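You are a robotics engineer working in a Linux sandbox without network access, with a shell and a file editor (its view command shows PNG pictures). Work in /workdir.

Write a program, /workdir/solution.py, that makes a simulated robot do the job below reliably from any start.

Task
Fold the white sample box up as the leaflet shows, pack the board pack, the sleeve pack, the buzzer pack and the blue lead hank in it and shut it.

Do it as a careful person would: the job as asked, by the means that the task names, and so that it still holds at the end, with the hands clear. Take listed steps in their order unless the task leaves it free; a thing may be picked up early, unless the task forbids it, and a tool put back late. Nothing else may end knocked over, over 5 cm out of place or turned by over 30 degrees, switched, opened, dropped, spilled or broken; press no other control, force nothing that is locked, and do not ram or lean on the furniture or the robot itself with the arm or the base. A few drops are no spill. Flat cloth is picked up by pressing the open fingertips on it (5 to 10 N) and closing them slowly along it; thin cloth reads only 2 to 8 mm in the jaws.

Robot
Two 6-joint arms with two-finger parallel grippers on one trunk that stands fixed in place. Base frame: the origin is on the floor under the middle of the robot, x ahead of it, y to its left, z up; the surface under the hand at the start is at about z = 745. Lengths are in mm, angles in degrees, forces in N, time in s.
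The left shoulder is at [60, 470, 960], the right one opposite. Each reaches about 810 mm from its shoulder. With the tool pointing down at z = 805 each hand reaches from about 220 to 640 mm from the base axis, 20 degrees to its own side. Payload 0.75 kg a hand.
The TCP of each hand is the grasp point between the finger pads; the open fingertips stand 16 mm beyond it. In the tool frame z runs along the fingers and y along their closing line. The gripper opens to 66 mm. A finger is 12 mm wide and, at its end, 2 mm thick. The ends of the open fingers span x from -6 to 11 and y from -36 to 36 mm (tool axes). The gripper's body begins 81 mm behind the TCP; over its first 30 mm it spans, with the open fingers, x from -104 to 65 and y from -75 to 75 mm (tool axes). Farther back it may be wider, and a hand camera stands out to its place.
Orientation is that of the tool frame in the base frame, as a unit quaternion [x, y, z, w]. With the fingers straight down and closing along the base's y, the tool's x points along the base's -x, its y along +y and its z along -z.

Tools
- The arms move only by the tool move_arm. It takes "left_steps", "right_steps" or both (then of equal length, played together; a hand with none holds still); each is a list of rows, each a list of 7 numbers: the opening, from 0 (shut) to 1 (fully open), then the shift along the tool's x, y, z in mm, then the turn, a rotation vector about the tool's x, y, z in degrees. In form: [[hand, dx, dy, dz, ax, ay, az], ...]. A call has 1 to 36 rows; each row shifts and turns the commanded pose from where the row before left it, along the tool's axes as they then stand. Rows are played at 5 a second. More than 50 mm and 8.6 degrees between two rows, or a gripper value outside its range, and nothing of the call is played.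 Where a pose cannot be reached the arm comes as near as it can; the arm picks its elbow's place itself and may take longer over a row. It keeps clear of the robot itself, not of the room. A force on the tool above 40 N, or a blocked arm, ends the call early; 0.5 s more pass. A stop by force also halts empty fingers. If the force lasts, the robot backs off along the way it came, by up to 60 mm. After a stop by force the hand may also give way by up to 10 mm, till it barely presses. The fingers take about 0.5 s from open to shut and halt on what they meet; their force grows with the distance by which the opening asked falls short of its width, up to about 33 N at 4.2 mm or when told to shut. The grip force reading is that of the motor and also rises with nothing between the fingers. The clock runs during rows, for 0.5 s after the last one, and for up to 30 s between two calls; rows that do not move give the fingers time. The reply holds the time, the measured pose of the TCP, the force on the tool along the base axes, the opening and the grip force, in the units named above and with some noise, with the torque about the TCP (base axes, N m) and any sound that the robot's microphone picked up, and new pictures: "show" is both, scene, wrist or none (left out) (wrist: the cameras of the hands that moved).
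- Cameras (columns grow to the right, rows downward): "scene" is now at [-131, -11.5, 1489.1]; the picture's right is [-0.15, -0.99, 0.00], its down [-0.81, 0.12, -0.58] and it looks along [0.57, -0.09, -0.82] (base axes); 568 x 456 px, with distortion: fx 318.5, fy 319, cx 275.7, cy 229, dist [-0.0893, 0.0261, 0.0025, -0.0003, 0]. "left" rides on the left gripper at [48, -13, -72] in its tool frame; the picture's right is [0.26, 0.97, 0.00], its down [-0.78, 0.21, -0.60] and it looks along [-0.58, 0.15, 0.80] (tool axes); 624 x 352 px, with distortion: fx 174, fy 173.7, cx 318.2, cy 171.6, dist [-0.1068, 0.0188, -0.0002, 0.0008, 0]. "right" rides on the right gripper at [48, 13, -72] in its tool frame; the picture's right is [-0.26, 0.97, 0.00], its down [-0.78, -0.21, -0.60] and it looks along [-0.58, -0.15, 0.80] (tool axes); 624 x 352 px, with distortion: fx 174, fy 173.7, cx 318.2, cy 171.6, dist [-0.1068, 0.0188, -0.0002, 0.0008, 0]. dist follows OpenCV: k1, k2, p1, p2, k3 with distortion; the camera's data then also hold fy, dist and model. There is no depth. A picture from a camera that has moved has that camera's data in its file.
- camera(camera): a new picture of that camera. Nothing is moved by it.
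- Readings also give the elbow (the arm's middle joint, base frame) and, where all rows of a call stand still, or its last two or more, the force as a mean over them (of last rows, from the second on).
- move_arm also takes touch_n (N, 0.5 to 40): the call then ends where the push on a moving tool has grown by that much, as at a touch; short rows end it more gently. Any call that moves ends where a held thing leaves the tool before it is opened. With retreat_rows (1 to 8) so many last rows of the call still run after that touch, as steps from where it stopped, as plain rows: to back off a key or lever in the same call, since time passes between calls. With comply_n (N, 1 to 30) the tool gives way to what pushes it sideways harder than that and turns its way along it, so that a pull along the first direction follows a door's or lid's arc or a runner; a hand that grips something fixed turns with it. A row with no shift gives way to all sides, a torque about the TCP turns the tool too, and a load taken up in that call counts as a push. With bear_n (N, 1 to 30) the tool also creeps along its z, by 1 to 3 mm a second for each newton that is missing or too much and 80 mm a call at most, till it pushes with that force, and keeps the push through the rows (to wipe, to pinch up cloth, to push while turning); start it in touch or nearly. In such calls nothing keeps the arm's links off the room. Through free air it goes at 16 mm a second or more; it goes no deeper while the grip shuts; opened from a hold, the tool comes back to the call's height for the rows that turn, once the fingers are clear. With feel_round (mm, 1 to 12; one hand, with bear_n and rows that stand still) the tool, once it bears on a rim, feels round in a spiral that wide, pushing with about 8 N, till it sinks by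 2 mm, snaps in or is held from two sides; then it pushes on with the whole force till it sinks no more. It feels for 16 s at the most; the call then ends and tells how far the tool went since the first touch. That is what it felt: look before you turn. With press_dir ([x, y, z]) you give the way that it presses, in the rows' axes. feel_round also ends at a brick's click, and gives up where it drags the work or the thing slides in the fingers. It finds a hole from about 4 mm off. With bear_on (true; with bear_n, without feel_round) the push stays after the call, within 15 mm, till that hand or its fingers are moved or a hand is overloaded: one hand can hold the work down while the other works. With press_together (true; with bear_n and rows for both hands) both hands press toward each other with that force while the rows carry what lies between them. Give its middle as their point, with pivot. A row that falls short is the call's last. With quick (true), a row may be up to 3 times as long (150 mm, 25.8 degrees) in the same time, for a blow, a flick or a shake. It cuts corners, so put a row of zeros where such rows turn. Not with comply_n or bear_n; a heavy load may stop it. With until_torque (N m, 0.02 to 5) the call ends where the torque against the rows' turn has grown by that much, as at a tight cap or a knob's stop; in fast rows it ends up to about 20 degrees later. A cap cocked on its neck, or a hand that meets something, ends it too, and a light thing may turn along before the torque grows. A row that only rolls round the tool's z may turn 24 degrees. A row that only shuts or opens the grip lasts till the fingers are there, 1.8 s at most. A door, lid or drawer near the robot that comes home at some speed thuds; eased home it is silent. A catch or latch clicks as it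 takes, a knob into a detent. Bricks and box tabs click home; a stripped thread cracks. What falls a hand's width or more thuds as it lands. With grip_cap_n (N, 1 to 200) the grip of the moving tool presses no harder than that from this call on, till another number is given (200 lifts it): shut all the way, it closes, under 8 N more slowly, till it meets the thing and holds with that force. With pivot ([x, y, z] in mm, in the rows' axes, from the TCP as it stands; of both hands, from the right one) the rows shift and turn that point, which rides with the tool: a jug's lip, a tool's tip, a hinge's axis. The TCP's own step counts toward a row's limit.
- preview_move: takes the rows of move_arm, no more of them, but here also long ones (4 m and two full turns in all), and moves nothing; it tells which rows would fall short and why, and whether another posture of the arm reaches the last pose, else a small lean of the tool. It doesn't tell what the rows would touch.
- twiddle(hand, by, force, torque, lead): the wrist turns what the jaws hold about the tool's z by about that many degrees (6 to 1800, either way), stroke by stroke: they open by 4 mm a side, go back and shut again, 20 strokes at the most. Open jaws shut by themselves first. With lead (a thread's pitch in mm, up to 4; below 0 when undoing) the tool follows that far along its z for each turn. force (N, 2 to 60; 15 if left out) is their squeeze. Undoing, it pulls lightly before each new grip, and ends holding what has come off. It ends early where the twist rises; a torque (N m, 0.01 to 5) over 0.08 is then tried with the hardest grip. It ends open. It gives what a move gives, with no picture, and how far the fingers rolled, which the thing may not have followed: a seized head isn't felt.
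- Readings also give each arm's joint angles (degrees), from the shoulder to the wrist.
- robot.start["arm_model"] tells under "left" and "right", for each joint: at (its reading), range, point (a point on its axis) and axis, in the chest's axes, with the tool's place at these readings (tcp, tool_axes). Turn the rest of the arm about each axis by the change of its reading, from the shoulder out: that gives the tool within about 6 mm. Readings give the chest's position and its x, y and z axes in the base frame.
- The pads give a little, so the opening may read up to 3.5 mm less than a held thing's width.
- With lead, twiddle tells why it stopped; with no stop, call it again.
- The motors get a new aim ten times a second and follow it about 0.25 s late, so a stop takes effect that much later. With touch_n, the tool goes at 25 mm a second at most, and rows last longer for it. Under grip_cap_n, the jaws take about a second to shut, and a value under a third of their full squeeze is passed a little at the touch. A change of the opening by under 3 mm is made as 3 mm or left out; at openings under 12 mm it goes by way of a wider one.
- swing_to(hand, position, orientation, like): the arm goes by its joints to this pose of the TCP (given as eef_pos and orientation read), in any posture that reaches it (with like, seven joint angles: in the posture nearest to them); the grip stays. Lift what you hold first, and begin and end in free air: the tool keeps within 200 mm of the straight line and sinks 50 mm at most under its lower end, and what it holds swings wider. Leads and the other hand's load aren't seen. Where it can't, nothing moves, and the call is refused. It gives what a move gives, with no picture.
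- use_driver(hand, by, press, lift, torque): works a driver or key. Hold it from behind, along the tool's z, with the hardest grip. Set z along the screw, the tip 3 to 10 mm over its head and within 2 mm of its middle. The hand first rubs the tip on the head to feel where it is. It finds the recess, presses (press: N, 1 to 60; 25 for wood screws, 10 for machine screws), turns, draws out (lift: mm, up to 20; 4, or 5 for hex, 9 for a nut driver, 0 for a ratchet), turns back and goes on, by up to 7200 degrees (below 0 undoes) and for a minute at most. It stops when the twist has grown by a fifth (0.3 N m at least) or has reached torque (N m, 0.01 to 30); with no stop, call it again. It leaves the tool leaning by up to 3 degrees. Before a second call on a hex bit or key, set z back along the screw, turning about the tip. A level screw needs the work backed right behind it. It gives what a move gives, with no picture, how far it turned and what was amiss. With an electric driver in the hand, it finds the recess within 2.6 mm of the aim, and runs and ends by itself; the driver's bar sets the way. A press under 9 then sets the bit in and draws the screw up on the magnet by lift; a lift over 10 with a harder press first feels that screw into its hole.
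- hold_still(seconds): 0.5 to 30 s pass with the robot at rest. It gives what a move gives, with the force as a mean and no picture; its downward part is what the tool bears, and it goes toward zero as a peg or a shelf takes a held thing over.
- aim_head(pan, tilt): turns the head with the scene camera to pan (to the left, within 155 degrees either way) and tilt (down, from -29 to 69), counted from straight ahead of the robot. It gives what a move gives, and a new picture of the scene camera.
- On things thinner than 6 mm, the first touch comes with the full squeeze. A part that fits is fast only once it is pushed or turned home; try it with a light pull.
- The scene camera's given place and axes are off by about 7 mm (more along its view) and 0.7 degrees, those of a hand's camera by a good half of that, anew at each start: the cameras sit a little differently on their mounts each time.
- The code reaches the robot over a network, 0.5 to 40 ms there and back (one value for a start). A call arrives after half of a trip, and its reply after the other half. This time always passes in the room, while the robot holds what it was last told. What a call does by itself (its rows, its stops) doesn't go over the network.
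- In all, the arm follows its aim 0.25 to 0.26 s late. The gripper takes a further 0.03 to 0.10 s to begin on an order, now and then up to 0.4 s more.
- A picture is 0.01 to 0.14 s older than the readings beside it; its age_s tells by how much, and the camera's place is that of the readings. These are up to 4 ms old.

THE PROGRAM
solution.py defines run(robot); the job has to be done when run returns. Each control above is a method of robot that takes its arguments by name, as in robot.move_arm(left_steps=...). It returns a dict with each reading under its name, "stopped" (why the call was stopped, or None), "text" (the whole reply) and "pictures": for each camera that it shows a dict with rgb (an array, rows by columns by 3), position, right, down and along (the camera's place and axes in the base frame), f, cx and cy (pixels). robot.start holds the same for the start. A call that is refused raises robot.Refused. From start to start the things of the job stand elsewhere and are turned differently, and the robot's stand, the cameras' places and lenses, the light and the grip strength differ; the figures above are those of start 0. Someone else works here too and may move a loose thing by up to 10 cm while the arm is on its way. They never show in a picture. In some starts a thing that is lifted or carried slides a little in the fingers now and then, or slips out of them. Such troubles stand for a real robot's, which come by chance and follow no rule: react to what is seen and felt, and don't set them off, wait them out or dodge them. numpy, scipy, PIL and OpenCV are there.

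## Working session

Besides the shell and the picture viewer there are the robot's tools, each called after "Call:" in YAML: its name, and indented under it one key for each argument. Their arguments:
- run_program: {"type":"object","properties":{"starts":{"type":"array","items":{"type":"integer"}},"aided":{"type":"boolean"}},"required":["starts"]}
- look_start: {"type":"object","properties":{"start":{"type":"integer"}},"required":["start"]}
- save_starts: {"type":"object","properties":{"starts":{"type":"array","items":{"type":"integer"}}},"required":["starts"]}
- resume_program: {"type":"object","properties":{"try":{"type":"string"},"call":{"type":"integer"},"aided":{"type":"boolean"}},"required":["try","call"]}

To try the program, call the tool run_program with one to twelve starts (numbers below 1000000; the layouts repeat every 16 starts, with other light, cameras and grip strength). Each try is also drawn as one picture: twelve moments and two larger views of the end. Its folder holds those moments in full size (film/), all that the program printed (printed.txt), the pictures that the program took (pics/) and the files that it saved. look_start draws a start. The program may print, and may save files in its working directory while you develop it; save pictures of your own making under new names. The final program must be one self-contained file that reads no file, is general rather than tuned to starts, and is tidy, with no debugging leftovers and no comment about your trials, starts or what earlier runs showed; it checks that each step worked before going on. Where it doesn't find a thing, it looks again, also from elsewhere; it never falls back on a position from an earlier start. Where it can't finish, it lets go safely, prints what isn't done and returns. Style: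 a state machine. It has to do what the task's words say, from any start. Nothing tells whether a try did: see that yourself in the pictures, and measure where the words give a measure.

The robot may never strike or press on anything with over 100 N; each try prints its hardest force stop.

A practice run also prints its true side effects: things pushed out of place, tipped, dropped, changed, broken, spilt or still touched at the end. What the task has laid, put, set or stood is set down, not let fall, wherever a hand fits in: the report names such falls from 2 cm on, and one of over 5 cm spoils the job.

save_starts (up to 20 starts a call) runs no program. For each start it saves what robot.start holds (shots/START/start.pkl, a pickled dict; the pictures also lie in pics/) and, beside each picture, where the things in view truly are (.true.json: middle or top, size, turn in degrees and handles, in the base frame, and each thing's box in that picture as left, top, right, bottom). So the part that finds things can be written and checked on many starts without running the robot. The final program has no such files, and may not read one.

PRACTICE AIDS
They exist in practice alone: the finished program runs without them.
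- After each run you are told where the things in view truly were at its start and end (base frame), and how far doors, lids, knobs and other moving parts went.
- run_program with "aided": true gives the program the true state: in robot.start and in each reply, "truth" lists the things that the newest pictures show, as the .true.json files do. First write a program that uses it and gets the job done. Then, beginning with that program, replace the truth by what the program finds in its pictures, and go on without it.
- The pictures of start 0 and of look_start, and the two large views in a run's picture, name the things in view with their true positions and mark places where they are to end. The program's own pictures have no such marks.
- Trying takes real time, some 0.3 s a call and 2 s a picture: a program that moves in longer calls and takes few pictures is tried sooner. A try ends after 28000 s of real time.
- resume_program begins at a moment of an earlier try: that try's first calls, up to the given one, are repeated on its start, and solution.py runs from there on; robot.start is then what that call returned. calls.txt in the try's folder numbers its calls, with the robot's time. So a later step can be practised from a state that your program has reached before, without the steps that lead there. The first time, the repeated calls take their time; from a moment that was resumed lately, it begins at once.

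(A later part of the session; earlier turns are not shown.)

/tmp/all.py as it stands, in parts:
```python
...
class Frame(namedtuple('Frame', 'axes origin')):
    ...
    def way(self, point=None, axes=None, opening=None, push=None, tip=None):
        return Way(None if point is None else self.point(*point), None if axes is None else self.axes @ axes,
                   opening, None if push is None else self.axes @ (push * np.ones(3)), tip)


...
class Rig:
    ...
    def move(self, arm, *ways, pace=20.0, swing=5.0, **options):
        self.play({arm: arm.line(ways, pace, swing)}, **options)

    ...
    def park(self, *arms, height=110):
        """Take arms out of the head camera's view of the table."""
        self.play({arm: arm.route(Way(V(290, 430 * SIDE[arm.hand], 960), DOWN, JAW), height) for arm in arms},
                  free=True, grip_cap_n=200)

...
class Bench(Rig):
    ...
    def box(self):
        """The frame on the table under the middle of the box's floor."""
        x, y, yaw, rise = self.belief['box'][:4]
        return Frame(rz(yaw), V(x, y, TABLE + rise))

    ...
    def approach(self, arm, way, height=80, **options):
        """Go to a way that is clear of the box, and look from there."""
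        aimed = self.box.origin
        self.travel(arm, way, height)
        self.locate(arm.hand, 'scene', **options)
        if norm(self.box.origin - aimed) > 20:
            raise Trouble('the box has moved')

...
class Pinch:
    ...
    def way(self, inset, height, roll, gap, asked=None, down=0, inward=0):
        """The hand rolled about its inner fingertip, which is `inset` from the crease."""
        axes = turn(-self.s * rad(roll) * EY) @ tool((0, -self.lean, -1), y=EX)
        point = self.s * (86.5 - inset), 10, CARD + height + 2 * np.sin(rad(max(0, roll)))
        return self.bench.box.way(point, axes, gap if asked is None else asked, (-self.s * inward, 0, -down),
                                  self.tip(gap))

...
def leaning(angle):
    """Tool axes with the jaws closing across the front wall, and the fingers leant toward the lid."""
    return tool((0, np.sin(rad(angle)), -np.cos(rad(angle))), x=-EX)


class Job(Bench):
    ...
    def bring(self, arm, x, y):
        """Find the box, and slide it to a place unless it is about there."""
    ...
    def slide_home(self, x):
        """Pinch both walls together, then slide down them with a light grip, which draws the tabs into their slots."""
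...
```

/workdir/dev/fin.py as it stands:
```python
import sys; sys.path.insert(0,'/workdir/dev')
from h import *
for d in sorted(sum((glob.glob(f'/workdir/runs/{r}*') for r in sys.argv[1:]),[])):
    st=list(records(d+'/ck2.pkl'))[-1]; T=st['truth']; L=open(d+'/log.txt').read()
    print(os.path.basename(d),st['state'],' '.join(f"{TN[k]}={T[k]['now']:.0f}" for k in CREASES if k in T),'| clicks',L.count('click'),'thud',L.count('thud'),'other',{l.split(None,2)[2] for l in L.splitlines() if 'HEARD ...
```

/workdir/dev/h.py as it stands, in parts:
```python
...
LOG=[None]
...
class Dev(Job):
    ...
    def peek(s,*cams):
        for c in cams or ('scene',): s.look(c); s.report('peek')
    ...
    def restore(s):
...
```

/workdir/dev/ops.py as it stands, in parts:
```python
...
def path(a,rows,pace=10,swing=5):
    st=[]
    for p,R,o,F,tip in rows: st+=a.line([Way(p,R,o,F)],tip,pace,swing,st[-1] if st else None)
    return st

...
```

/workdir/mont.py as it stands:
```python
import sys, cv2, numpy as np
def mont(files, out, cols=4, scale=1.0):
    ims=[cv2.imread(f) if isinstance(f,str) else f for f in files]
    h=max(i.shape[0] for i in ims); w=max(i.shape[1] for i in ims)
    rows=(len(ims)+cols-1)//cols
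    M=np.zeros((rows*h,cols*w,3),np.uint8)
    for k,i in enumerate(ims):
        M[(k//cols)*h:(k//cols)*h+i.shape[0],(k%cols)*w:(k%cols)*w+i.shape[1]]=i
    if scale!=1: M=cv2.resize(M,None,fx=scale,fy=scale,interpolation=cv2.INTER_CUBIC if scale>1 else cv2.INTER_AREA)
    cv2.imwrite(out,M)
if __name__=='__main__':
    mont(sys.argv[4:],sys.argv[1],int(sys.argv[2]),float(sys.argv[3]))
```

```bash
cd /workdir && cat src/d_bench.py
```

```text
# ---------------------------------------------------------------- finding and handling the things

# Calibration poses about a target: along and across the line from the shoulder, height, the two leans, spin.
CALIBRATION = [(0, 0, 140, 0, 0, 130), (50, 10, 80, .5, 0, -40), (-50, 0, 80, .25, -.35, 85),
               (0, 40, 80, .1, .35, 180), (40, -50, 80, .45, -.25, -120)]
HEAD_AIMS = [(5, 52), (22, 48), (-12, 48), (5, 62)]


class Bench(Rig):
    """The rig with what it knows of the table, the box and the packs."""

    def __init__(self, robot):
        super().__init__(robot)
        self.holding = {}       # arm: the part of the box that it holds
        self.spots = {}         # pack: where it lies on the table
        self.packed = {}        # pack: where it lies in the box, in the box's frame
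        self.load = None        # the pack in the right hand, and its frame at the fingertips

    @property
    def table(self):
        return self.belief.table

    @property
    def loose(self):
        return [pack for pack in PACKS if pack not in self.packed]

    @property
    def box(self):
        """The frame on the table under the middle of the box's floor."""
        x, y, yaw, rise = self.belief['box'][:4]
        return Frame(rz(yaw), V(x, y, TABLE + rise))

    def panel(self, name, pitch=0.0, angles=None):
        """The flat blank's frame as it rides on a panel, with the box tipped about its front edge."""
        R, t = (part[NUMBER[name]] for part in self.belief.frames(self.belief.bent(angles or {})))
        Q, edge = turn(self.box.axes[:, 0] * rad(pitch)), self.box.point(0, -80.5, 0)
        return Frame(Q @ R, edge + Q @ (t - edge))

    @property
    def headroom(self):
        """The height at which fingertips pass over all of the box."""
        return max(80, self.belief.rim()[:, 2].max() - TABLE + 35)

    def sight(self, camera, moved=None, guesses=({},), turns=40, aim=None):
        """Fit the box to a new picture, from each guess at its creases; search if it is not where it was."""
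        view, belief = self.look(camera, aim), self.belief
        belief.loosen((3 if self.holding else 6) if moved is None else moved)
        for name in set().union(*guesses):
            belief.bend(name, belief.angle(name), 7)
        fit = belief.best_fit(view, guesses)
        if not fit.sound and turns:
            lost = copy.deepcopy(belief)
            lost.suppose(lost.at['place'], lost.search(view, rad(np.arange(-turns, turns + 1, 5))), (15, 15, 0.1))
            fit = max(fit, lost.best_fit(view, guesses), key=lambda f: f.merit)
        if fit.sound:
            belief.adopt(fit)
        return view if fit.sound else None

    def locate(self, *cameras, **options):
        """Find the box with the first of the cameras that shows it."""
        for camera in cameras:
            view = self.sight(camera, **options)
            if view:
                return view
        raise Trouble('the box is not seen')

    def overview(self, **options):
        """Find the box with the head camera, turning the head if need be."""
        for aim in HEAD_AIMS:
            view = self.sight('scene', aim=aim, **options)
            if view:
                return view
        raise Trouble('the box is not seen')

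    def approach(self, arm, way, height=80, **options):
        """Go to a way that is clear of the box, and look from there."""
        aimed = self.box.origin
        self.travel(arm, way, height)
        self.locate(arm.hand, 'scene', **options)
        if norm(self.box.origin - aimed) > 20:
            raise Trouble('the box has moved')

    def calibrate_arm(self, arm, target):
        """Learn an arm's joint errors and its camera's mount from views of the blank."""
        belief, out = self.belief, unit((target - shoulder(arm.hand)) * [1, 1, 0])
        across, used = np.cross(EZ, out) * SIDE[arm.hand], 0
        for along, aside, height, lean, tilt, spin in CALIBRATION:
            point = target + along * out + aside * across + height * EZ
            axes = tool(lean * out + tilt * across - EZ, x=np.cos(rad(spin)) * out + np.sin(rad(spin)) * across)
            self.travel(arm, Way(point, arm.eased(point, axes), JAW), height=75)
            view, guesses = self.look(arm.hand), np.tile(belief.x, (3, 1))
            guesses[:, belief.at[arm.hand + ' joints'][3]] += rad([0, -4, 4])
            fit = max((belief.fit(view, guess) for guess in guesses[:1 if used else 3]), key=lambda f: f.merit)
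            if fit.sound:
                belief.adopt(fit)
                used += 1
        if used < 4:
            raise Trouble(f'the {arm.hand} camera does not show the blank')

    def carry(self, arm, x, y, yaw=0.0):
        """Slide the box, which the arm grips, to a place."""
        box, (p, R) = self.box, arm.pose(arm.goal.q)
        there = Frame(rz(rad(yaw)), V(x, y, box.origin[2]))
        self.move(arm, there.way(box.local(p), box.axes.T @ R), pace=12, swing=3)
        self.belief.x[self.belief.at['place']] = x, y, rad(yaw)
        self.belief.loosen(2)

    def grip(self, arm, low, high, what, rows=5, **options):
        """Shut the jaws, and check that they hold something of the right thickness."""
        self.move(arm, *dwell(rows, opening=0), **options)
        if not low < arm.opening < high:
            raise Trouble(f'the {arm.hand} hand missed {what}')

    # ------------------------------------------------------------ packs

    def find_packs(self, view, packs):
        """Note where some packs show on the table."""
        near, right, foot, _ = self.table
        for pack in sorted(packs, key=lambda pack: pack is SLEEVE):
            taken = [spot.point for other, spot in self.spots.items() if other is not pack]
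            spot = find_on_table(self.belief, view, pack, (near, right), (foot + 90, 400), 2.5, taken)
            if spot:
                self.spots[pack] = spot

    def find_inside(self, pack):
        """Where the right hand's camera shows a pack in the box, or None."""
        view = self.sight('right') or self.look('right')
        return find_in_box(self.belief, view, pack, [self.box.point(*spot.point) for spot in self.packed.values()])

    def find_again(self, pack, spot):
        """Where the right hand's camera shows a pack near a spot, or None."""
        if spot.point[2] > TABLE:
            return self.find_inside(pack)
        return find_on_table(self.belief, self.look('right'), pack, spot.point[:2] - 45, spot.point[:2] + 45, 1.5,
                             [other.point for other in self.spots.values()])

    def seek(self, pack):
        """Look for a pack with the head camera, then with the right hand's camera from several places."""
        self.spots.pop(pack, None)
        self.park(self.right)
        self.find_packs(self.look('scene'), self.loose)
        for x, y in ((360, -260), (460, -200), (460, -70), (360, -120)):
            if pack not in self.spots:
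                point = V(x, y, TABLE + 150)
                self.travel(self.right, Way(point, self.right.eased(point, DOWN), JAW), height=150)
                self.find_packs(self.look('right'), [pack])
        if pack not in self.spots:
            raise Trouble(f'the {pack.name} is not found')

    def over(self, spot, height):
        """The way with the right hand's jaws across a pack."""
        along = V(np.cos(spot.yaw), np.sin(spot.yaw), 0)
        axes = tool(-EZ, x=-along if along @ (1, 0.3, 0) > 0 else along)
        point = spot.point + height * EZ
        return Way(point, self.right.eased(point, axes))

    def in_reach(self, spot):
        return norm((spot.point - shoulder('right'))[:2]) < 610

    def drag(self, pack):
        """Press on a pack that lies too far off and draw it nearer."""
        arm, spot = self.right, self.spots[pack]
        off = (spot.point - shoulder('right')) * [1, 1, 0]
        back = unit(-unit(off) - 0.3 * EY)
        start = spot.point + 6 * back + pack.height * EZ
        end = start + back * (norm(off) - 555)
        tip = V(6, 0, 16)
        axes = arm.eased(start, tool(-EZ - 0.4 * back, x=back), tip)
        self.move(arm, Way(start + 12 * EZ, axes, 22, tip=tip), free=True)
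        self.move(arm, Way(start, tip=tip), *dwell(2, push=-6 * EZ), Way(push=2 * back - 6 * EZ), Way(end, tip=tip),
                  Way(push=0), Way(end + 30 * EZ, tip=tip), pace=8)
        self.spots[pack] = spot._replace(point=spot.point + end - start)

    def grasp(self, pack, spot):
        """Go down on a pack and grip it across its width; if that fails, open and rise again."""
        arm, way = self.right, self.over(spot, 4)
        by_the_box = np.abs(self.box.local(spot.point)[:2]).max() < 140
        rise, opening = (58, pack.width + 12) if by_the_box else (32, JAW)
        way = way._replace(point=way.point + EZ * abs(way.axes[2, 1]) * pack.width / 2, opening=opening)
        self.travel(arm, way._replace(point=way.point + rise * EZ), height=rise + 4)
        self.move(arm, way, Way(), pace=10)
        if arm.lag()[2] > -8:
            self.move(arm, *dwell(6, opening=0), grip_cap_n=20)
            if abs(arm.opening - pack.width + 1.5) < 6:
                p, R = arm.pose(arm.q)
                self.load = pack, Frame(R.T @ rz(spot.yaw), R.T @ (spot.point - p))
                return True
        self.move(arm, *dwell(4, opening=opening), Way(way.point + 66 * EZ))
        return False

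    def pick(self, pack):
        """Find a pack from close by, draw it nearer if need be, and grip it."""
        arm = self.right
        for _ in range(8):
            if pack not in self.spots:
                self.seek(pack)
            spot = self.spots.pop(pack)
            above, out = self.over(spot, 85), unit((spot.point - shoulder('right')) * [1, 1, 0])
            axes = above.axes if self.in_reach(spot) else arm.eased(above.point, tool(0.4 * out - EZ, x=-out))
            self.travel(arm, Way(above.point, axes, JAW), height=85)
            seen = self.find_again(pack, spot)
            if not seen:
                continue
            self.spots[pack] = seen
            if norm(seen.point - spot.point) > 22:
                continue
            if not self.in_reach(seen):
                self.drag(pack)
                continue
            if self.grasp(pack, seen):
                del self.spots[pack]
                return
        raise Trouble(f'the {pack.name} cannot be picked up')

    def over_place(self, point, yaw, height):
        """The way that has the gripped pack at a height over a place."""
        (pack, held), arm = self.load, self.right
        R, tip = arm.pose(arm.goal.q)[1], TIP + held.origin
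        lengthwise = rz(yaw) if (R @ held.axes)[:, 0] @ rz(yaw)[:, 0] > 0 else rz(yaw + np.pi)
        axes = arm.eased(point, lengthwise @ held.axes.T, tip)
        tilt = np.abs((axes @ held.axes)[2, :2]) @ (pack.length / 2, pack.width / 2)
        return Way(point + EZ * (height + tilt), axes, tip=tip)

    def hover(self, point, yaw, height):
        """Lift the gripped pack and carry it over a place."""
        pack, way, p = self.load[0], self.over_place(point, yaw, height), self.right.pose(self.right.goal.q)[0]
        self.move(self.right, Way(V(*p[:2], point[2] + height + 4)), way, Way(), swing=6)
        if self.right.opening < pack.width - 10:
            raise Trouble(f'the {pack.name} slipped out')

    def set_down(self, point, yaw, height):
        """Set the gripped pack down on a place, let go of it and rise to a height."""
        arm, pack, way = self.right, self.load[0], self.over_place(point, yaw, 0)
        self.move(arm, way._replace(point=way.point + 12 * EZ), Way(), pace=12)
        self.move(arm, way._replace(point=way.point + arm.lag() * [1, 1, 0]), Way(push=-2 * EZ), Way(), pace=5)
        self.load = None
        self.move(arm, *dwell(4, opening=pack.width + 7, push=0), way._replace(point=way.point + height * EZ),
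                  pace=12, grip_cap_n=200)

    def put_aside(self, height):
        pack, place = self.load[0], self.free_place()
        self.hover(place, 0, height)
        self.set_down(place, 0, 36)
        self.spots[pack] = Spot(place, 0.0)

    def free_place(self):
        """A place on the right of the table, clear of the other packs."""
        near, right, _, _ = self.table
        places = grid((max(near + 50, 300), max(right + 42, -380)), (min(near + 270, 540), -175), 5).reshape(-1, 3)
        room = np.min([np.full(len(places), 95)] + [norm(places - s.point, axis=1) for s in self.spots.values()], 0)
        return places[np.argmax(room - 0.05 * norm(places - (350, -300, TABLE), axis=1))]
```

```bash
cd /workdir && python3 dev/fin.py 066 | cut -c1-70; for s in 112 124 131; do echo == $s; grep -E "^\[[0-9]+\]" runs/067_start$s/log.txt | tr -s ' ' | awk '{fn=$2; sub(/:.*/,"",fn); for(i=1;i<=NF;i++) if($i ~ /^top=/ && $i !~ /\//){ if($i!=last){printf "%s %s %s; ", $1, fn, $i; last=$i}}}' | sed 's/.*roll top=69/.../' | cut -c1-900; echo; done
```

```text
066_start100 finished fw=90 top=78 in=101 bw=88 lid=94 flap=86 rs=90 r
066_start101 finished fw=90 top=78 in=101 bw=88 lid=94 flap=86 rs=90 r
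066_start102 finished fw=90 top=80 in=99 bw=88 lid=94 flap=86 rs=90 rb
066_start103 finished fw=90 top=79 in=100 bw=88 lid=94 flap=86 rs=90 r
066_start104 finished fw=90 top=78 in=101 bw=88 lid=94 flap=86 rs=90 r
066_start105 finished fw=90 top=79 in=100 bw=89 lid=93 flap=87 rs=90 r
066_start106 finished fw=90 top=78 in=101 bw=88 lid=94 flap=86 rs=90 r
066_start107 finished fw=90 top=79 in=100 bw=88 lid=93 flap=87 rs=90 r
066_start108 finished fw=90 top=79 in=100 bw=90 lid=92 flap=88 rs=89 r
066_start109 finished fw=90 top=80 in=99 bw=88 lid=94 flap=86 rs=90 rb
066_start110 finished fw=90 top=79 in=100 bw=90 lid=92 flap=88 rs=90 r
066_start111 finished fw=90 top=79 in=100 bw=88 lid=94 flap=86 rs=90 r
== 112
...; [192] slide_home top=71; [193] slide_home top=72; [194] slide_home top=78; [203] slide_home top=79; [205] slide_home top=80; [206] slide_home top=79; [213] hold_front top=80; [231] tipped top=79; [236] fold_wing top=78; [266] release top=77; 

== 124
...; [210] roll top=62; [213] slide_home top=64; [214] slide_home top=65; [215] slide_home top=74; [217] slide_home top=80; [218] slide_home top=79; [247] fold_wing top=78; [249] fold_wing top=77; [259] fold_wing top=76; [279] release top=75; 

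== 131
[142] fold_ear top=1; [168] front top=12; [169] front top=1; [175] roll top=4; [176] roll top=86; [177] roll top=72; [178] roll top=62; [181] slide_home top=64; [183] slide_home top=75; [185] slide_home top=77; [194] slide_home top=78; [196] slide_home top=79; [198] slide_home top=80; [199] slide_home top=79; [229] fold_wing top=78; [241] fold_wing top=77; [243] tipped top=78; [251] flap top=77; [313] shut top=76; 
```

```bash
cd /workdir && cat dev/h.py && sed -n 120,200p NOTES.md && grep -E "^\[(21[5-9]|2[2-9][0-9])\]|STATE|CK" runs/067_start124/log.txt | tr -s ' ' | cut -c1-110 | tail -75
```

```text
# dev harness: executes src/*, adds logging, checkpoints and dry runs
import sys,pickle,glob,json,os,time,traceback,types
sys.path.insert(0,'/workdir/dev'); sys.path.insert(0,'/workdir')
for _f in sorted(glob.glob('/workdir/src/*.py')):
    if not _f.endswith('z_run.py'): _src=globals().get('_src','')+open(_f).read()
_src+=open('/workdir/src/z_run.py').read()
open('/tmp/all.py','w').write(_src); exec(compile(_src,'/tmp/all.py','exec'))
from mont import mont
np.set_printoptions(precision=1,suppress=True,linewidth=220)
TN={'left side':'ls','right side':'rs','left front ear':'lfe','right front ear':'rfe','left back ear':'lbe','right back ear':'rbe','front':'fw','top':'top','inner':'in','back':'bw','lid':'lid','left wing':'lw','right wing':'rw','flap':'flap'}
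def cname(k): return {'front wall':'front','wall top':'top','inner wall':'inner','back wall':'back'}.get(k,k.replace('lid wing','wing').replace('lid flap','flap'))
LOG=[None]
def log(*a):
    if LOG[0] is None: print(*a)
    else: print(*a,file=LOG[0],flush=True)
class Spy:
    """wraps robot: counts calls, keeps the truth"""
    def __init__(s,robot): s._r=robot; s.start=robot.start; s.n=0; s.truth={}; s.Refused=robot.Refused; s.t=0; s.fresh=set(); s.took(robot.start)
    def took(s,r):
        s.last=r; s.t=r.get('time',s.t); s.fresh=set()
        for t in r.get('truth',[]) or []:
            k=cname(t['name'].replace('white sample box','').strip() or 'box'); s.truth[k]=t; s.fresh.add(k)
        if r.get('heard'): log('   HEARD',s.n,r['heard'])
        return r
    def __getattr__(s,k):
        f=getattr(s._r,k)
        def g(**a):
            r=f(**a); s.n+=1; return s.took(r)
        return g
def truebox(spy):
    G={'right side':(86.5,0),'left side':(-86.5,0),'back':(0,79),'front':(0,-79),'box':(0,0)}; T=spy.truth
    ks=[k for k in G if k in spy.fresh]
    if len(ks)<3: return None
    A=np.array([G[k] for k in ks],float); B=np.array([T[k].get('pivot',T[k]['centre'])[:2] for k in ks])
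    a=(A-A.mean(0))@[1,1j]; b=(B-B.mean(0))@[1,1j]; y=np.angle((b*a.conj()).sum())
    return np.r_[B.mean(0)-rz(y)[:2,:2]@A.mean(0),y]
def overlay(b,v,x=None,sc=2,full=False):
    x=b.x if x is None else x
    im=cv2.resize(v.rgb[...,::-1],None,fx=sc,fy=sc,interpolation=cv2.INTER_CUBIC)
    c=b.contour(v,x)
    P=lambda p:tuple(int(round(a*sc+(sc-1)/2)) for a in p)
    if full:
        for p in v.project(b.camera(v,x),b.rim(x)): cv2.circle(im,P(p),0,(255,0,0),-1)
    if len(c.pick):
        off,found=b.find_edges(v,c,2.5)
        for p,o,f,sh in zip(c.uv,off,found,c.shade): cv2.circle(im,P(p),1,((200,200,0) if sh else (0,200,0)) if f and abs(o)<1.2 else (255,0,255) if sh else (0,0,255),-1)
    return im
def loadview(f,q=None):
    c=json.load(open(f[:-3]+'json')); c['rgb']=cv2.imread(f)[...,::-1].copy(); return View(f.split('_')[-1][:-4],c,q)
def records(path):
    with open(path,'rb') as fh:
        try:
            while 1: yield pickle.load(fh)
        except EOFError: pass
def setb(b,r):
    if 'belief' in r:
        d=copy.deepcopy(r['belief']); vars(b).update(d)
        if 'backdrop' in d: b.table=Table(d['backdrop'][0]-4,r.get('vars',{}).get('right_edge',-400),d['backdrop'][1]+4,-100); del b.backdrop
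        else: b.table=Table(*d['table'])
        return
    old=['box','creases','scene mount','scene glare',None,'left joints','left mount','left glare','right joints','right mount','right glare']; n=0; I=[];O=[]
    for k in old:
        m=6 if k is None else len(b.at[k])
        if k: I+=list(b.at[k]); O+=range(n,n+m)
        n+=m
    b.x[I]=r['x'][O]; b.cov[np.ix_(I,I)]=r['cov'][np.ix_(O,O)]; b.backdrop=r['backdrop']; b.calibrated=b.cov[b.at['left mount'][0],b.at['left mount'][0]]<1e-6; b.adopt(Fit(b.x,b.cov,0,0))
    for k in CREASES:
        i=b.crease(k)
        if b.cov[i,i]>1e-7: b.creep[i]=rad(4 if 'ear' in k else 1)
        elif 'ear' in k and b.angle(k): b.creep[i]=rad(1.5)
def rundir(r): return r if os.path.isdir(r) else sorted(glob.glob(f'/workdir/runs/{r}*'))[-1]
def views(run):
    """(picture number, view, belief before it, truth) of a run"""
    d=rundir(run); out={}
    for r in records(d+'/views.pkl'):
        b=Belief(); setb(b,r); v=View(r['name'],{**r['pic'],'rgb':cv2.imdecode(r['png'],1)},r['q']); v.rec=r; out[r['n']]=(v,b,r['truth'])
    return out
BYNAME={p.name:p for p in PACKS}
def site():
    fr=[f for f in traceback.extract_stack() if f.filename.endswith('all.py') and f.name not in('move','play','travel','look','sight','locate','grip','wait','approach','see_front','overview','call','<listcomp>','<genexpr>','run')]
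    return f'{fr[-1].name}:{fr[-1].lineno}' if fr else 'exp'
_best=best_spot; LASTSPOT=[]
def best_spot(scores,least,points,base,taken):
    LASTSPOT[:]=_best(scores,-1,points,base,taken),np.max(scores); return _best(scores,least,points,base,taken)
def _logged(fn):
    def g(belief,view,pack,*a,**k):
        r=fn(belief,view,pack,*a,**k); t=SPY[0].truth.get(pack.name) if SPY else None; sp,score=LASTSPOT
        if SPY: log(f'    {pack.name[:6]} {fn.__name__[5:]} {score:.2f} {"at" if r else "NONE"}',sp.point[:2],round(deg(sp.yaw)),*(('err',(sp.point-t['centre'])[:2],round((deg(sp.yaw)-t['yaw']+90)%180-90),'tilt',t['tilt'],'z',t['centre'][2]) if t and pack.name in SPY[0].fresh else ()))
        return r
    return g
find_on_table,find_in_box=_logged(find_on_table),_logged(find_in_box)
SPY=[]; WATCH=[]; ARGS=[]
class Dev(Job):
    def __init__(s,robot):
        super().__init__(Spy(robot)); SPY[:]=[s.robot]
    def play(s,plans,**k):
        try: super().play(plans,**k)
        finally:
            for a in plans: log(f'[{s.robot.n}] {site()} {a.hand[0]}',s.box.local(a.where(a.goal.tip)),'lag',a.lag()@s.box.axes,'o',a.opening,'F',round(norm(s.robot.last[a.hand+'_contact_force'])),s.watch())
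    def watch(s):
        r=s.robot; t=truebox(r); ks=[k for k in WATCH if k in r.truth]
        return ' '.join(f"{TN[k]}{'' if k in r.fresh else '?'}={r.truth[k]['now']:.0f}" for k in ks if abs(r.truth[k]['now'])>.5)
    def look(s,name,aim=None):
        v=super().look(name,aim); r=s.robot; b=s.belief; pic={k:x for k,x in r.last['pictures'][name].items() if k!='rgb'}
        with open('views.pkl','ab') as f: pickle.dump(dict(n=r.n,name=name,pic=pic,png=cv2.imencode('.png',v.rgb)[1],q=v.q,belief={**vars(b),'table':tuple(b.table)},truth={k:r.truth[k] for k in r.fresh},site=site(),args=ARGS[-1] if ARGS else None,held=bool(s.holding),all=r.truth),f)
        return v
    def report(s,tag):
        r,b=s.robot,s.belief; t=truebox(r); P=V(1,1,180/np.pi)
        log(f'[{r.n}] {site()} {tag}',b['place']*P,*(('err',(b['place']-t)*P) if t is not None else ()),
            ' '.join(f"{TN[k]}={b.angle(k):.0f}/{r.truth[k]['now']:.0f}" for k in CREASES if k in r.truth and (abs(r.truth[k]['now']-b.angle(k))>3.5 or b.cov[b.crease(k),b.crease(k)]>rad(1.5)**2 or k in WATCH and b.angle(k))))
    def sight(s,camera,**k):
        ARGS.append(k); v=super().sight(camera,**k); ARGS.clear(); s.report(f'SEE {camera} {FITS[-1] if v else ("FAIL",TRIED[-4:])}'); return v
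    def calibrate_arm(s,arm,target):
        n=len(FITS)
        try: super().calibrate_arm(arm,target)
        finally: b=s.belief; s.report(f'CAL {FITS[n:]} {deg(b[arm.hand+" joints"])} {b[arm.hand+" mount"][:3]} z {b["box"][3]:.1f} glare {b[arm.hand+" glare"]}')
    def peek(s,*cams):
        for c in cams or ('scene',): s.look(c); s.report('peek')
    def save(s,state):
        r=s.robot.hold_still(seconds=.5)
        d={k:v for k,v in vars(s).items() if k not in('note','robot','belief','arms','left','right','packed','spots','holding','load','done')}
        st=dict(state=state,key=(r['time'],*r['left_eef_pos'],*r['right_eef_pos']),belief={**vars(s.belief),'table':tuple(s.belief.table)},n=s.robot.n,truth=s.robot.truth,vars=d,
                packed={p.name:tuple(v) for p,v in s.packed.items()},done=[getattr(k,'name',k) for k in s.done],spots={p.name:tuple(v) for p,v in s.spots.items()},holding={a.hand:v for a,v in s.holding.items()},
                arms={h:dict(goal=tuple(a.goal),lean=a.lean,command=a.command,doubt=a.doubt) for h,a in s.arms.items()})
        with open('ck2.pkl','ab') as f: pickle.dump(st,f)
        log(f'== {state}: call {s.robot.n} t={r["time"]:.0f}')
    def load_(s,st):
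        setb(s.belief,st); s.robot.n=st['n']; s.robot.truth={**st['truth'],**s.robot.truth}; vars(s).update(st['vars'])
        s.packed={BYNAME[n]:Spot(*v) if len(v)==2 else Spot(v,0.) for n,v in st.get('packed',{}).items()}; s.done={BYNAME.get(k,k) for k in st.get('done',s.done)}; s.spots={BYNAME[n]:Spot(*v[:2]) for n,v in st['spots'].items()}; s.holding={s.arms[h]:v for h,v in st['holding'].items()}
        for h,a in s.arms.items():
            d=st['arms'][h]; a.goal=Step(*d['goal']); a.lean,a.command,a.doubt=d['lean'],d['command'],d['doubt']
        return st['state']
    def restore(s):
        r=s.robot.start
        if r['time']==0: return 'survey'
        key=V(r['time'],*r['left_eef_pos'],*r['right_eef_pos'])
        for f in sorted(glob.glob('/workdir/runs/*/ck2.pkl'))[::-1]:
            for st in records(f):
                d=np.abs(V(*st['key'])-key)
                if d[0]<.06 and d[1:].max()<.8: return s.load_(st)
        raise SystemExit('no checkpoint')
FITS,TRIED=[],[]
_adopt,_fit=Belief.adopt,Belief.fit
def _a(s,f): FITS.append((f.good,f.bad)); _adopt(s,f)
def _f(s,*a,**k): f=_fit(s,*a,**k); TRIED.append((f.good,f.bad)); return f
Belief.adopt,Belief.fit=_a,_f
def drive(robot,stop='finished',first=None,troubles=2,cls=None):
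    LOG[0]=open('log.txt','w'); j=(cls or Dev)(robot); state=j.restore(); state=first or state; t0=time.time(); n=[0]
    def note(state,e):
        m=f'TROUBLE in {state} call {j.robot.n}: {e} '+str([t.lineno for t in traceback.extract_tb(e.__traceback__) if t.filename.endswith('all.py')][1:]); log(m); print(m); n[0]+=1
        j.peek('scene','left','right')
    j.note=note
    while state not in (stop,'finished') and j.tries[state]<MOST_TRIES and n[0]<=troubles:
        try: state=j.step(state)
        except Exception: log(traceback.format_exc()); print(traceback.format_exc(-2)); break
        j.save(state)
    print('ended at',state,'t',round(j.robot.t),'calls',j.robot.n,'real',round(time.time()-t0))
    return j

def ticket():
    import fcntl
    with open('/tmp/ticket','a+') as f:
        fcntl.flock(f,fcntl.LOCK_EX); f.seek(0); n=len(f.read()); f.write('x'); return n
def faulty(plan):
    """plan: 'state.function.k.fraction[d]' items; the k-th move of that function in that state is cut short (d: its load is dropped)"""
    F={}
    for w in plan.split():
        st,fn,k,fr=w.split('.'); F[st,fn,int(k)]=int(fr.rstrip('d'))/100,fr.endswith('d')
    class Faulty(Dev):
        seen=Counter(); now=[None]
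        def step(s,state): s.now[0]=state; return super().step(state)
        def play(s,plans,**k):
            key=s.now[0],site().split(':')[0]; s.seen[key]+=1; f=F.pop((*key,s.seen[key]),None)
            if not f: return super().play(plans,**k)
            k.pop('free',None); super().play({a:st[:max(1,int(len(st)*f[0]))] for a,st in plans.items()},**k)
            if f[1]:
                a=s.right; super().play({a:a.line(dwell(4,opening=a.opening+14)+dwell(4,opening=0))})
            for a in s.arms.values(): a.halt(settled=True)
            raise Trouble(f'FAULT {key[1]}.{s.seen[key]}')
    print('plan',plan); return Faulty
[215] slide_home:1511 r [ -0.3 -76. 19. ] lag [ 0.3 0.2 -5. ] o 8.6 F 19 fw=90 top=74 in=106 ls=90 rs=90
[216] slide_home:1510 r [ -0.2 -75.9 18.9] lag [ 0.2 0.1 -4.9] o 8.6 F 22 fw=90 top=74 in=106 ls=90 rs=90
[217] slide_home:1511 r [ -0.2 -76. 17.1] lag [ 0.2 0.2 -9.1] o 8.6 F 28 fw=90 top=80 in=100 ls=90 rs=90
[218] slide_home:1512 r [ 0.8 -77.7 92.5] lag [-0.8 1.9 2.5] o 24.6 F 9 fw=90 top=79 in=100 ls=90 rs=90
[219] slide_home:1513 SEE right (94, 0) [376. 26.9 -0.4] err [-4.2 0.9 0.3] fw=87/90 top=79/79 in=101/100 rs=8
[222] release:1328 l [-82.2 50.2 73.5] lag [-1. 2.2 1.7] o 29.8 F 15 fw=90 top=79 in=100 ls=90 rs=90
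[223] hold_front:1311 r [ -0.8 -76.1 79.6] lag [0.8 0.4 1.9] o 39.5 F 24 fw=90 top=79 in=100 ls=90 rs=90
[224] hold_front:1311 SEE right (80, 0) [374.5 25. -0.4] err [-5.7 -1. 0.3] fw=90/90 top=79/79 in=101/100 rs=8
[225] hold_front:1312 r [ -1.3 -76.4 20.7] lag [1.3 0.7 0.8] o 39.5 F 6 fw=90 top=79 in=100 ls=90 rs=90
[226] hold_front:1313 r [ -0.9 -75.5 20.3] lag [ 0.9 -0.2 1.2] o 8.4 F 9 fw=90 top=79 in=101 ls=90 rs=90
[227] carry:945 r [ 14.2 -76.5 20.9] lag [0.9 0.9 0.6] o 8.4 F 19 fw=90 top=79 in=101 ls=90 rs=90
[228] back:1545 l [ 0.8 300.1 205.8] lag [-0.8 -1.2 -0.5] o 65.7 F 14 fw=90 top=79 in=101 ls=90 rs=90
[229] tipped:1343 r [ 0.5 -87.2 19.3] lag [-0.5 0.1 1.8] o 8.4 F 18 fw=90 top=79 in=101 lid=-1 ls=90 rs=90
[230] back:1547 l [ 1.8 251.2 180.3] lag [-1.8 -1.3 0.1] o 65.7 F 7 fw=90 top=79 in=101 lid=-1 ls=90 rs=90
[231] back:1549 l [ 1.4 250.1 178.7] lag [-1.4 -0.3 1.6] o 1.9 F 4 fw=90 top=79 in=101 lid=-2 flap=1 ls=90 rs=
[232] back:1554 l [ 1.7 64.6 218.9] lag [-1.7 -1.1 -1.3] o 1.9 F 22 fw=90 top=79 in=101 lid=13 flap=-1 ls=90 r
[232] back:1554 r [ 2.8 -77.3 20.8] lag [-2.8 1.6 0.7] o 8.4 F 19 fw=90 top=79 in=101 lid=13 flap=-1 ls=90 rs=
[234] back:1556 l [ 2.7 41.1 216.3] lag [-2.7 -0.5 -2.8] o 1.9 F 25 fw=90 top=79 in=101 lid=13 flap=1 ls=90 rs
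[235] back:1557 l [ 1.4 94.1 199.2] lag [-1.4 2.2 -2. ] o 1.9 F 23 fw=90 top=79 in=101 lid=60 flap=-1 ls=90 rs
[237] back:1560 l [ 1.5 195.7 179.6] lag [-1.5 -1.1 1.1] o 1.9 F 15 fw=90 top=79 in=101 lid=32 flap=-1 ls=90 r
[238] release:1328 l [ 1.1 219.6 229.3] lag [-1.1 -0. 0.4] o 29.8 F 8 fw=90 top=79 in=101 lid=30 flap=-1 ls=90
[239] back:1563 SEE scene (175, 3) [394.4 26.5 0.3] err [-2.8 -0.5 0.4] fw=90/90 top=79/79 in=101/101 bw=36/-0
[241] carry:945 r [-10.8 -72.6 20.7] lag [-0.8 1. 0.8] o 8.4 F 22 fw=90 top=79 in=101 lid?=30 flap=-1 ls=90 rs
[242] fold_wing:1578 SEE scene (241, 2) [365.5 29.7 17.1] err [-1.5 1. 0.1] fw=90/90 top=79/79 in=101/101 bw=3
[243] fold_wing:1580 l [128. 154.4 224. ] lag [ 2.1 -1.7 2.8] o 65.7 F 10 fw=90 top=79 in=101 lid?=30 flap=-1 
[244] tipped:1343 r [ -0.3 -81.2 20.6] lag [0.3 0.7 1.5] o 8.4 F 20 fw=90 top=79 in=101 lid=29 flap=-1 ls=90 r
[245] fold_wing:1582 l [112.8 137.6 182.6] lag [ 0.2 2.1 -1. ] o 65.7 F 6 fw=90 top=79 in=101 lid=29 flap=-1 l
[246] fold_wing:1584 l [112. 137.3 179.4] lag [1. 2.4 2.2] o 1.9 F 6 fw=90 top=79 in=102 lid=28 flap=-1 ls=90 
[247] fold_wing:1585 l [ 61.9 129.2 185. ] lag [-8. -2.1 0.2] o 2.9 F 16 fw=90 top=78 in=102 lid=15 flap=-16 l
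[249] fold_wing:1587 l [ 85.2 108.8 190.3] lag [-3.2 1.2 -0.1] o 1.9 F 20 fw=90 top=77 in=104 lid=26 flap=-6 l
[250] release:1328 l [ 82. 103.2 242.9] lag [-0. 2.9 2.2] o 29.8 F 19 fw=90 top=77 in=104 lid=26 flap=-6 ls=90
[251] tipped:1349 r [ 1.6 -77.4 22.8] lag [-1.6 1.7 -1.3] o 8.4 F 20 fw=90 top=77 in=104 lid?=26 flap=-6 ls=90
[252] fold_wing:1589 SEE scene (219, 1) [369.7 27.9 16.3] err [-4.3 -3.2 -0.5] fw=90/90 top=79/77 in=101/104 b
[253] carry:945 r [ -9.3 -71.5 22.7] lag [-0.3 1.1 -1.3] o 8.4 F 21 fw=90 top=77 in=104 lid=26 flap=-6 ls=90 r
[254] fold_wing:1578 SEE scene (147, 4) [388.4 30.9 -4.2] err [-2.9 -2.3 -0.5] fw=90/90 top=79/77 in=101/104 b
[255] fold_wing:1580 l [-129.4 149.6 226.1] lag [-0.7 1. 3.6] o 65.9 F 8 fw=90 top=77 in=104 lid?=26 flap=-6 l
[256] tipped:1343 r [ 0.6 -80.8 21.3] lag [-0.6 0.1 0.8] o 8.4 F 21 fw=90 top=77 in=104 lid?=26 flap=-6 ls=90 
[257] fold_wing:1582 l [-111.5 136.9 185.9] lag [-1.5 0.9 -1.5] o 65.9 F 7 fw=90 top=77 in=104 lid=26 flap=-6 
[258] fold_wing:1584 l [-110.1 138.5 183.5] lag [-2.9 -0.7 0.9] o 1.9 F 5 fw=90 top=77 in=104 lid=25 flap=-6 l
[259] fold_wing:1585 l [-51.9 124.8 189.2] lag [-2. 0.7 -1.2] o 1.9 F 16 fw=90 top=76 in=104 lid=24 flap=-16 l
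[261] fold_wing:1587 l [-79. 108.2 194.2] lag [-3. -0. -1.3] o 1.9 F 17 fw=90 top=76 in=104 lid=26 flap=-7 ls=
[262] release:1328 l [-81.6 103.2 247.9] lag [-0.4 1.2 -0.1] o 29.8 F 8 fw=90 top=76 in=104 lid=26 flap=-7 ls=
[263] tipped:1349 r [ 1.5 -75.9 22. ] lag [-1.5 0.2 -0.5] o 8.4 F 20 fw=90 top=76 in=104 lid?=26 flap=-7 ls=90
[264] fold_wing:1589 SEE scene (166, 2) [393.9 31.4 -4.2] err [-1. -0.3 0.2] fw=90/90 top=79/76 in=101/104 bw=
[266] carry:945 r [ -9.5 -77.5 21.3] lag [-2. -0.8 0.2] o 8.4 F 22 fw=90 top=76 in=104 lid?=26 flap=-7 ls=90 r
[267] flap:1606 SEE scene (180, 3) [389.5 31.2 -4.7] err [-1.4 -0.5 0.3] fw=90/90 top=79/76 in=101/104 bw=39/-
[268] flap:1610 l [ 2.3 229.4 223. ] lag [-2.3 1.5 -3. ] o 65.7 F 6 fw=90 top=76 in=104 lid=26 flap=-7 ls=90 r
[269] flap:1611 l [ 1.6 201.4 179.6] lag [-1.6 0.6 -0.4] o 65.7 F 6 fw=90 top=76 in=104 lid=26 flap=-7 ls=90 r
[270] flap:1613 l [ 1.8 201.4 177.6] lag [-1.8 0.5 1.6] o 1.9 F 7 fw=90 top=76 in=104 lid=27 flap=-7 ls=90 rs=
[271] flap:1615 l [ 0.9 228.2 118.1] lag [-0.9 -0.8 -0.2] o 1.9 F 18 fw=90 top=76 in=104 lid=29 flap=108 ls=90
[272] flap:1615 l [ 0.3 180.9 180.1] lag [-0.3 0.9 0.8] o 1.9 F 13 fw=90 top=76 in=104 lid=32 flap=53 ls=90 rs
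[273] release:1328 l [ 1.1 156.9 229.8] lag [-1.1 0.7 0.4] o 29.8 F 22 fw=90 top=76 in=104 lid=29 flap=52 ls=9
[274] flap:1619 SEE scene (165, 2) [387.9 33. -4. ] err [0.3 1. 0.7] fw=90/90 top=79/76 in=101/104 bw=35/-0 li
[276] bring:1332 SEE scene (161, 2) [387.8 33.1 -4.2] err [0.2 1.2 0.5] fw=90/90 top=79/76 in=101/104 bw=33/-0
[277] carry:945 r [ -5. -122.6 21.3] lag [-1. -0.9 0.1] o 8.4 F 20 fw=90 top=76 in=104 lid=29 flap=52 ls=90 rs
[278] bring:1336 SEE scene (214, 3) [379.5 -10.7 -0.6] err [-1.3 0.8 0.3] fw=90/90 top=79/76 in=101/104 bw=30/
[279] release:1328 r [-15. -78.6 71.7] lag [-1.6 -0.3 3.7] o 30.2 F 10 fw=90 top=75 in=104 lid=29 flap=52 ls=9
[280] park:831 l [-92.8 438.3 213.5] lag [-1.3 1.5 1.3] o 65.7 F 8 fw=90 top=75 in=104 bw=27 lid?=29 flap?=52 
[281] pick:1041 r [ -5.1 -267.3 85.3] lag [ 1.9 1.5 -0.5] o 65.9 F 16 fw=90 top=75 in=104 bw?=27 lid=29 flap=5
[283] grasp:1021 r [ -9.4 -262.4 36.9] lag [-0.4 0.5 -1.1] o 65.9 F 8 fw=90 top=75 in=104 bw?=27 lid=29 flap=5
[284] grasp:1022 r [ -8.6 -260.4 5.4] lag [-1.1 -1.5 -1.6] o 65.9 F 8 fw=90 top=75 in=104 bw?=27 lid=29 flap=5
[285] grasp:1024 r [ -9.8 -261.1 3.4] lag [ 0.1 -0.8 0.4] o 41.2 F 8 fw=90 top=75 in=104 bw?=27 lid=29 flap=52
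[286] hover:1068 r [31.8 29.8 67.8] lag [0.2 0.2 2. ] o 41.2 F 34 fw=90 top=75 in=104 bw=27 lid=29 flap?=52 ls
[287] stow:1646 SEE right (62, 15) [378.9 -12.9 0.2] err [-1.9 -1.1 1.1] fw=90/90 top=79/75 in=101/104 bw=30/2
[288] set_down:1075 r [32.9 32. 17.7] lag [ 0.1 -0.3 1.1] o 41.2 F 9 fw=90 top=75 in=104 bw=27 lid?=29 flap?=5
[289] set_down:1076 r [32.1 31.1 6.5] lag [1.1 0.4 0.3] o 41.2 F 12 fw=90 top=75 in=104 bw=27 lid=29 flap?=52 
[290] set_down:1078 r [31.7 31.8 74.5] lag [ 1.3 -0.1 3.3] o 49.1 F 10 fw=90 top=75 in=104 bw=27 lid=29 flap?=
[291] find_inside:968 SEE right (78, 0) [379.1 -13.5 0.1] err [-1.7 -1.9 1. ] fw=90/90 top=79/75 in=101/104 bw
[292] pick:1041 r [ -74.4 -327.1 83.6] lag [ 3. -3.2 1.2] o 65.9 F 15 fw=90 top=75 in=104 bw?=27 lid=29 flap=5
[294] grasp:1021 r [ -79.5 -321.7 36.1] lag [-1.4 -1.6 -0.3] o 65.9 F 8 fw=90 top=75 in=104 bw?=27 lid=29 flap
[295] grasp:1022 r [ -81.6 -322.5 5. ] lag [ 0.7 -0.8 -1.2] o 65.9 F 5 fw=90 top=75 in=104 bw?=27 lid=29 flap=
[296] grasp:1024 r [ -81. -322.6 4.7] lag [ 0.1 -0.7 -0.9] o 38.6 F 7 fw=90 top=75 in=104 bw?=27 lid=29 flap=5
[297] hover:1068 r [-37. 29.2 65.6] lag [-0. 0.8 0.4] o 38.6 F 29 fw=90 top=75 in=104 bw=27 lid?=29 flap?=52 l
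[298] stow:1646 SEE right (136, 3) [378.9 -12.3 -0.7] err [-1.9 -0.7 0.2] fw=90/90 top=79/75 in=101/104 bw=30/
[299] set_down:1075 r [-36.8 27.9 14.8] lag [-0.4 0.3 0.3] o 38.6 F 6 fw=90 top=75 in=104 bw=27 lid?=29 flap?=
```

```bash
cd /workdir && grep -E "^==|HEARD" runs/067_start124/log.txt; cat > solution.py <<'EOF'
import sys; sys.path.insert(0,'/workdir/dev')
from h import *
WATCH[:]=['front','top','inner']
def run(robot):
    LOG[0]=open('log.txt','w'); j=Dev(robot); print(j.restore())
    j.bring(j.right, j.work_x, -10)
    j.park(j.left, height=j.headroom)
    j.peek('scene')
    for x in (0,):
        j.heard=''
        j.approach(j.right, j.box.way((x, -75.8, 80), leaning(0), 36))
        j.move(j.right, j.box.way((x, -75.8, 26)), pace=12)
        j.slide_home(x)
        print('heard',j.heard)
    j.peek('scene')
EOF
```

```text
== calibrate: call 3 t=6
== clear: call 28 t=68
== sides: call 50 t=121
== sides: call 72 t=156
== square: call 114 t=242
== square: call 141 t=308
== ears: call 154 t=353
== front: call 188 t=486
== roll: call 203 t=516
   HEARD 217 click, click
== lock: call 220 t=547
== back: call 221 t=548
== wings: call 240 t=601
== flap: call 265 t=681
== fill: call 275 t=699
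== shut: call 329 t=792
== inspect: call 346 t=855
== finished: call 350 t=872
```

Call:
resume_program:
  try: "067_start124"
  call: 275
  aided: true

```text
start 124: the program ran to its end; ended at 725 s after 20 calls; force stops 2, the hardest at 40 N; side effects: none; picture: runs/068_start124/film.png
truly, at the start (base frame, mm): white sample box middle [400.0, 238.0, 746.0], turned -30.0 degrees; board pack middle [374.0, -273.0, 755.0], turned -55.0 degrees; white sample box inside top [401.0, 239.0, 748.0], turned -30.0 degrees; sleeve pack middle [303.0, -136.0, 754.0], turned 107.0 degrees; buzzer pack middle [630.0, -167.0, 754.0], turned 74.0 degrees; blue lead hank middle [383.0, -21.0, 755.0], turned 103.0 degrees; white sample box wall top middle [332.0, 122.0, 746.0], turned to -0.0 degrees (shut 90.0, open 0.0); white sample box front wall middle [347.0, 147.0, 746.0], turned to -0.0 degrees (shut 90.0, open 0.0); white sample box inner wall middle [318.0, 98.0, 746.0], turned to -0.0 degrees (shut 90.0, open 0.0); white sample box left front ear middle [250.0, 204.0, 746.0], turned to -0.0 degrees (shut 90.0, open 0.0); white sample box right front ear middle [444.0, 90.0, 746.0], turned to -0.0 degrees (shut 90.0, open 0.0); white sample box left side middle [303.0, 294.0, 746.0], turned to -0.0 degrees (shut 90.0, open 0.0); white sample box right side middle [497.0, 181.0, 746.0], turned to 0.0 degrees (shut 90.0, open 0.0); white sample box back wall middle [453.0, 328.0, 746.0], turned to -0.0 degrees (shut 90.0, open 0.0); white sample box left back ear middle [356.0, 384.0, 746.0], turned to 0.0 degrees (shut 90.0, open 0.0); white sample box right back ear middle [550.0, 271.0, 746.0], turned to 0.0 degrees (shut 90.0,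 open 0.0)
truly, at the end (base frame, mm): white sample box middle [381.0, -14.0, 746.0], turned -1.0 degrees; board pack middle [374.0, -273.0, 755.0], turned -55.0 degrees; white sample box inside top [381.0, -13.0, 748.0], turned -1.0 degrees; sleeve pack middle [307.0, -337.0, 754.0], turned 179.0 degrees; buzzer pack middle [630.0, -167.0, 754.0], turned 74.0 degrees; blue lead hank middle [303.0, -211.0, 755.0], turned 180.0 degrees; white sample box wall top middle [380.0, -90.0, 798.0], turned to 75.3 degrees (shut 90.0, open 0.0); white sample box inner wall middle [380.0, -86.0, 774.0], turned to 103.6 degrees (shut 90.0, open 0.0); white sample box front wall middle [380.0, -93.0, 772.0], turned to 89.6 degrees (shut 90.0, open 0.0); white sample box right front ear middle [437.0, -91.0, 772.0], turned to 89.6 degrees (shut 90.0, open 0.0); white sample box left front ear middle [322.0, -89.0, 772.0], turned to 89.6 degrees (shut 90.0, open 0.0); white sample box right side middle [468.0, -16.0, 772.0], turned to 89.5 degrees (shut 90.0, open 0.0); white sample box left side middle [294.0, -13.0, 772.0], turned to 89.4 degrees (shut 90.0, open 0.0); white sample box right back ear middle [441.0, 62.0, 772.0], turned to 87.5 degrees (shut 90.0, open 0.0); white sample box left back ear middle [324.0, 65.0, 772.0], turned to 84.7 degrees (shut 90.0, open 0.0); white sample box back wall middle [383.0, 88.0, 758.0], turned to 26.4 degrees (shut 90.0, open 0.0)
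truly, parts that move: white sample box wall top turns from 90 (shut) to 0 (open) degrees: -0 at the start, -0.2 to 86.2 on the way, 75.3 at the end; white sample box front wall turns from 90 (shut) to 0 (open) degrees: -0 at the start, -2.1 to 90.4 on the way, 89.6 at the end; white sample box inner wall turns from 90 (shut) to 0 (open) degrees: -0 at the start, -0 to 118 on the way, 103.6 at the end; white sample box left front ear turns from 90 (shut) to 0 (open) degrees: -0 at the start, -56.7 to 140.6 on the way, 89.6 at the end; white sample box right front ear turns from 90 (shut) to 0 (open) degrees: -0 at the start, -27.5 to 147 on the way, 89.6 at the end; white sample box left side turns from 90 (shut) to 0 (open) degrees: -0 at the start, -0 to 154.1 on the way, 89.4 at the end; white sample box right side turns from 90 (shut) to 0 (open) degrees: 0 at the start, 0 to 146 on the way, 89.5 at the end; white sample box back wall turns from 90 (shut) to 0 (open) degrees: -0 at the start, -1.2 to 27 on the way, 26.4 at the end
fill
heard
```

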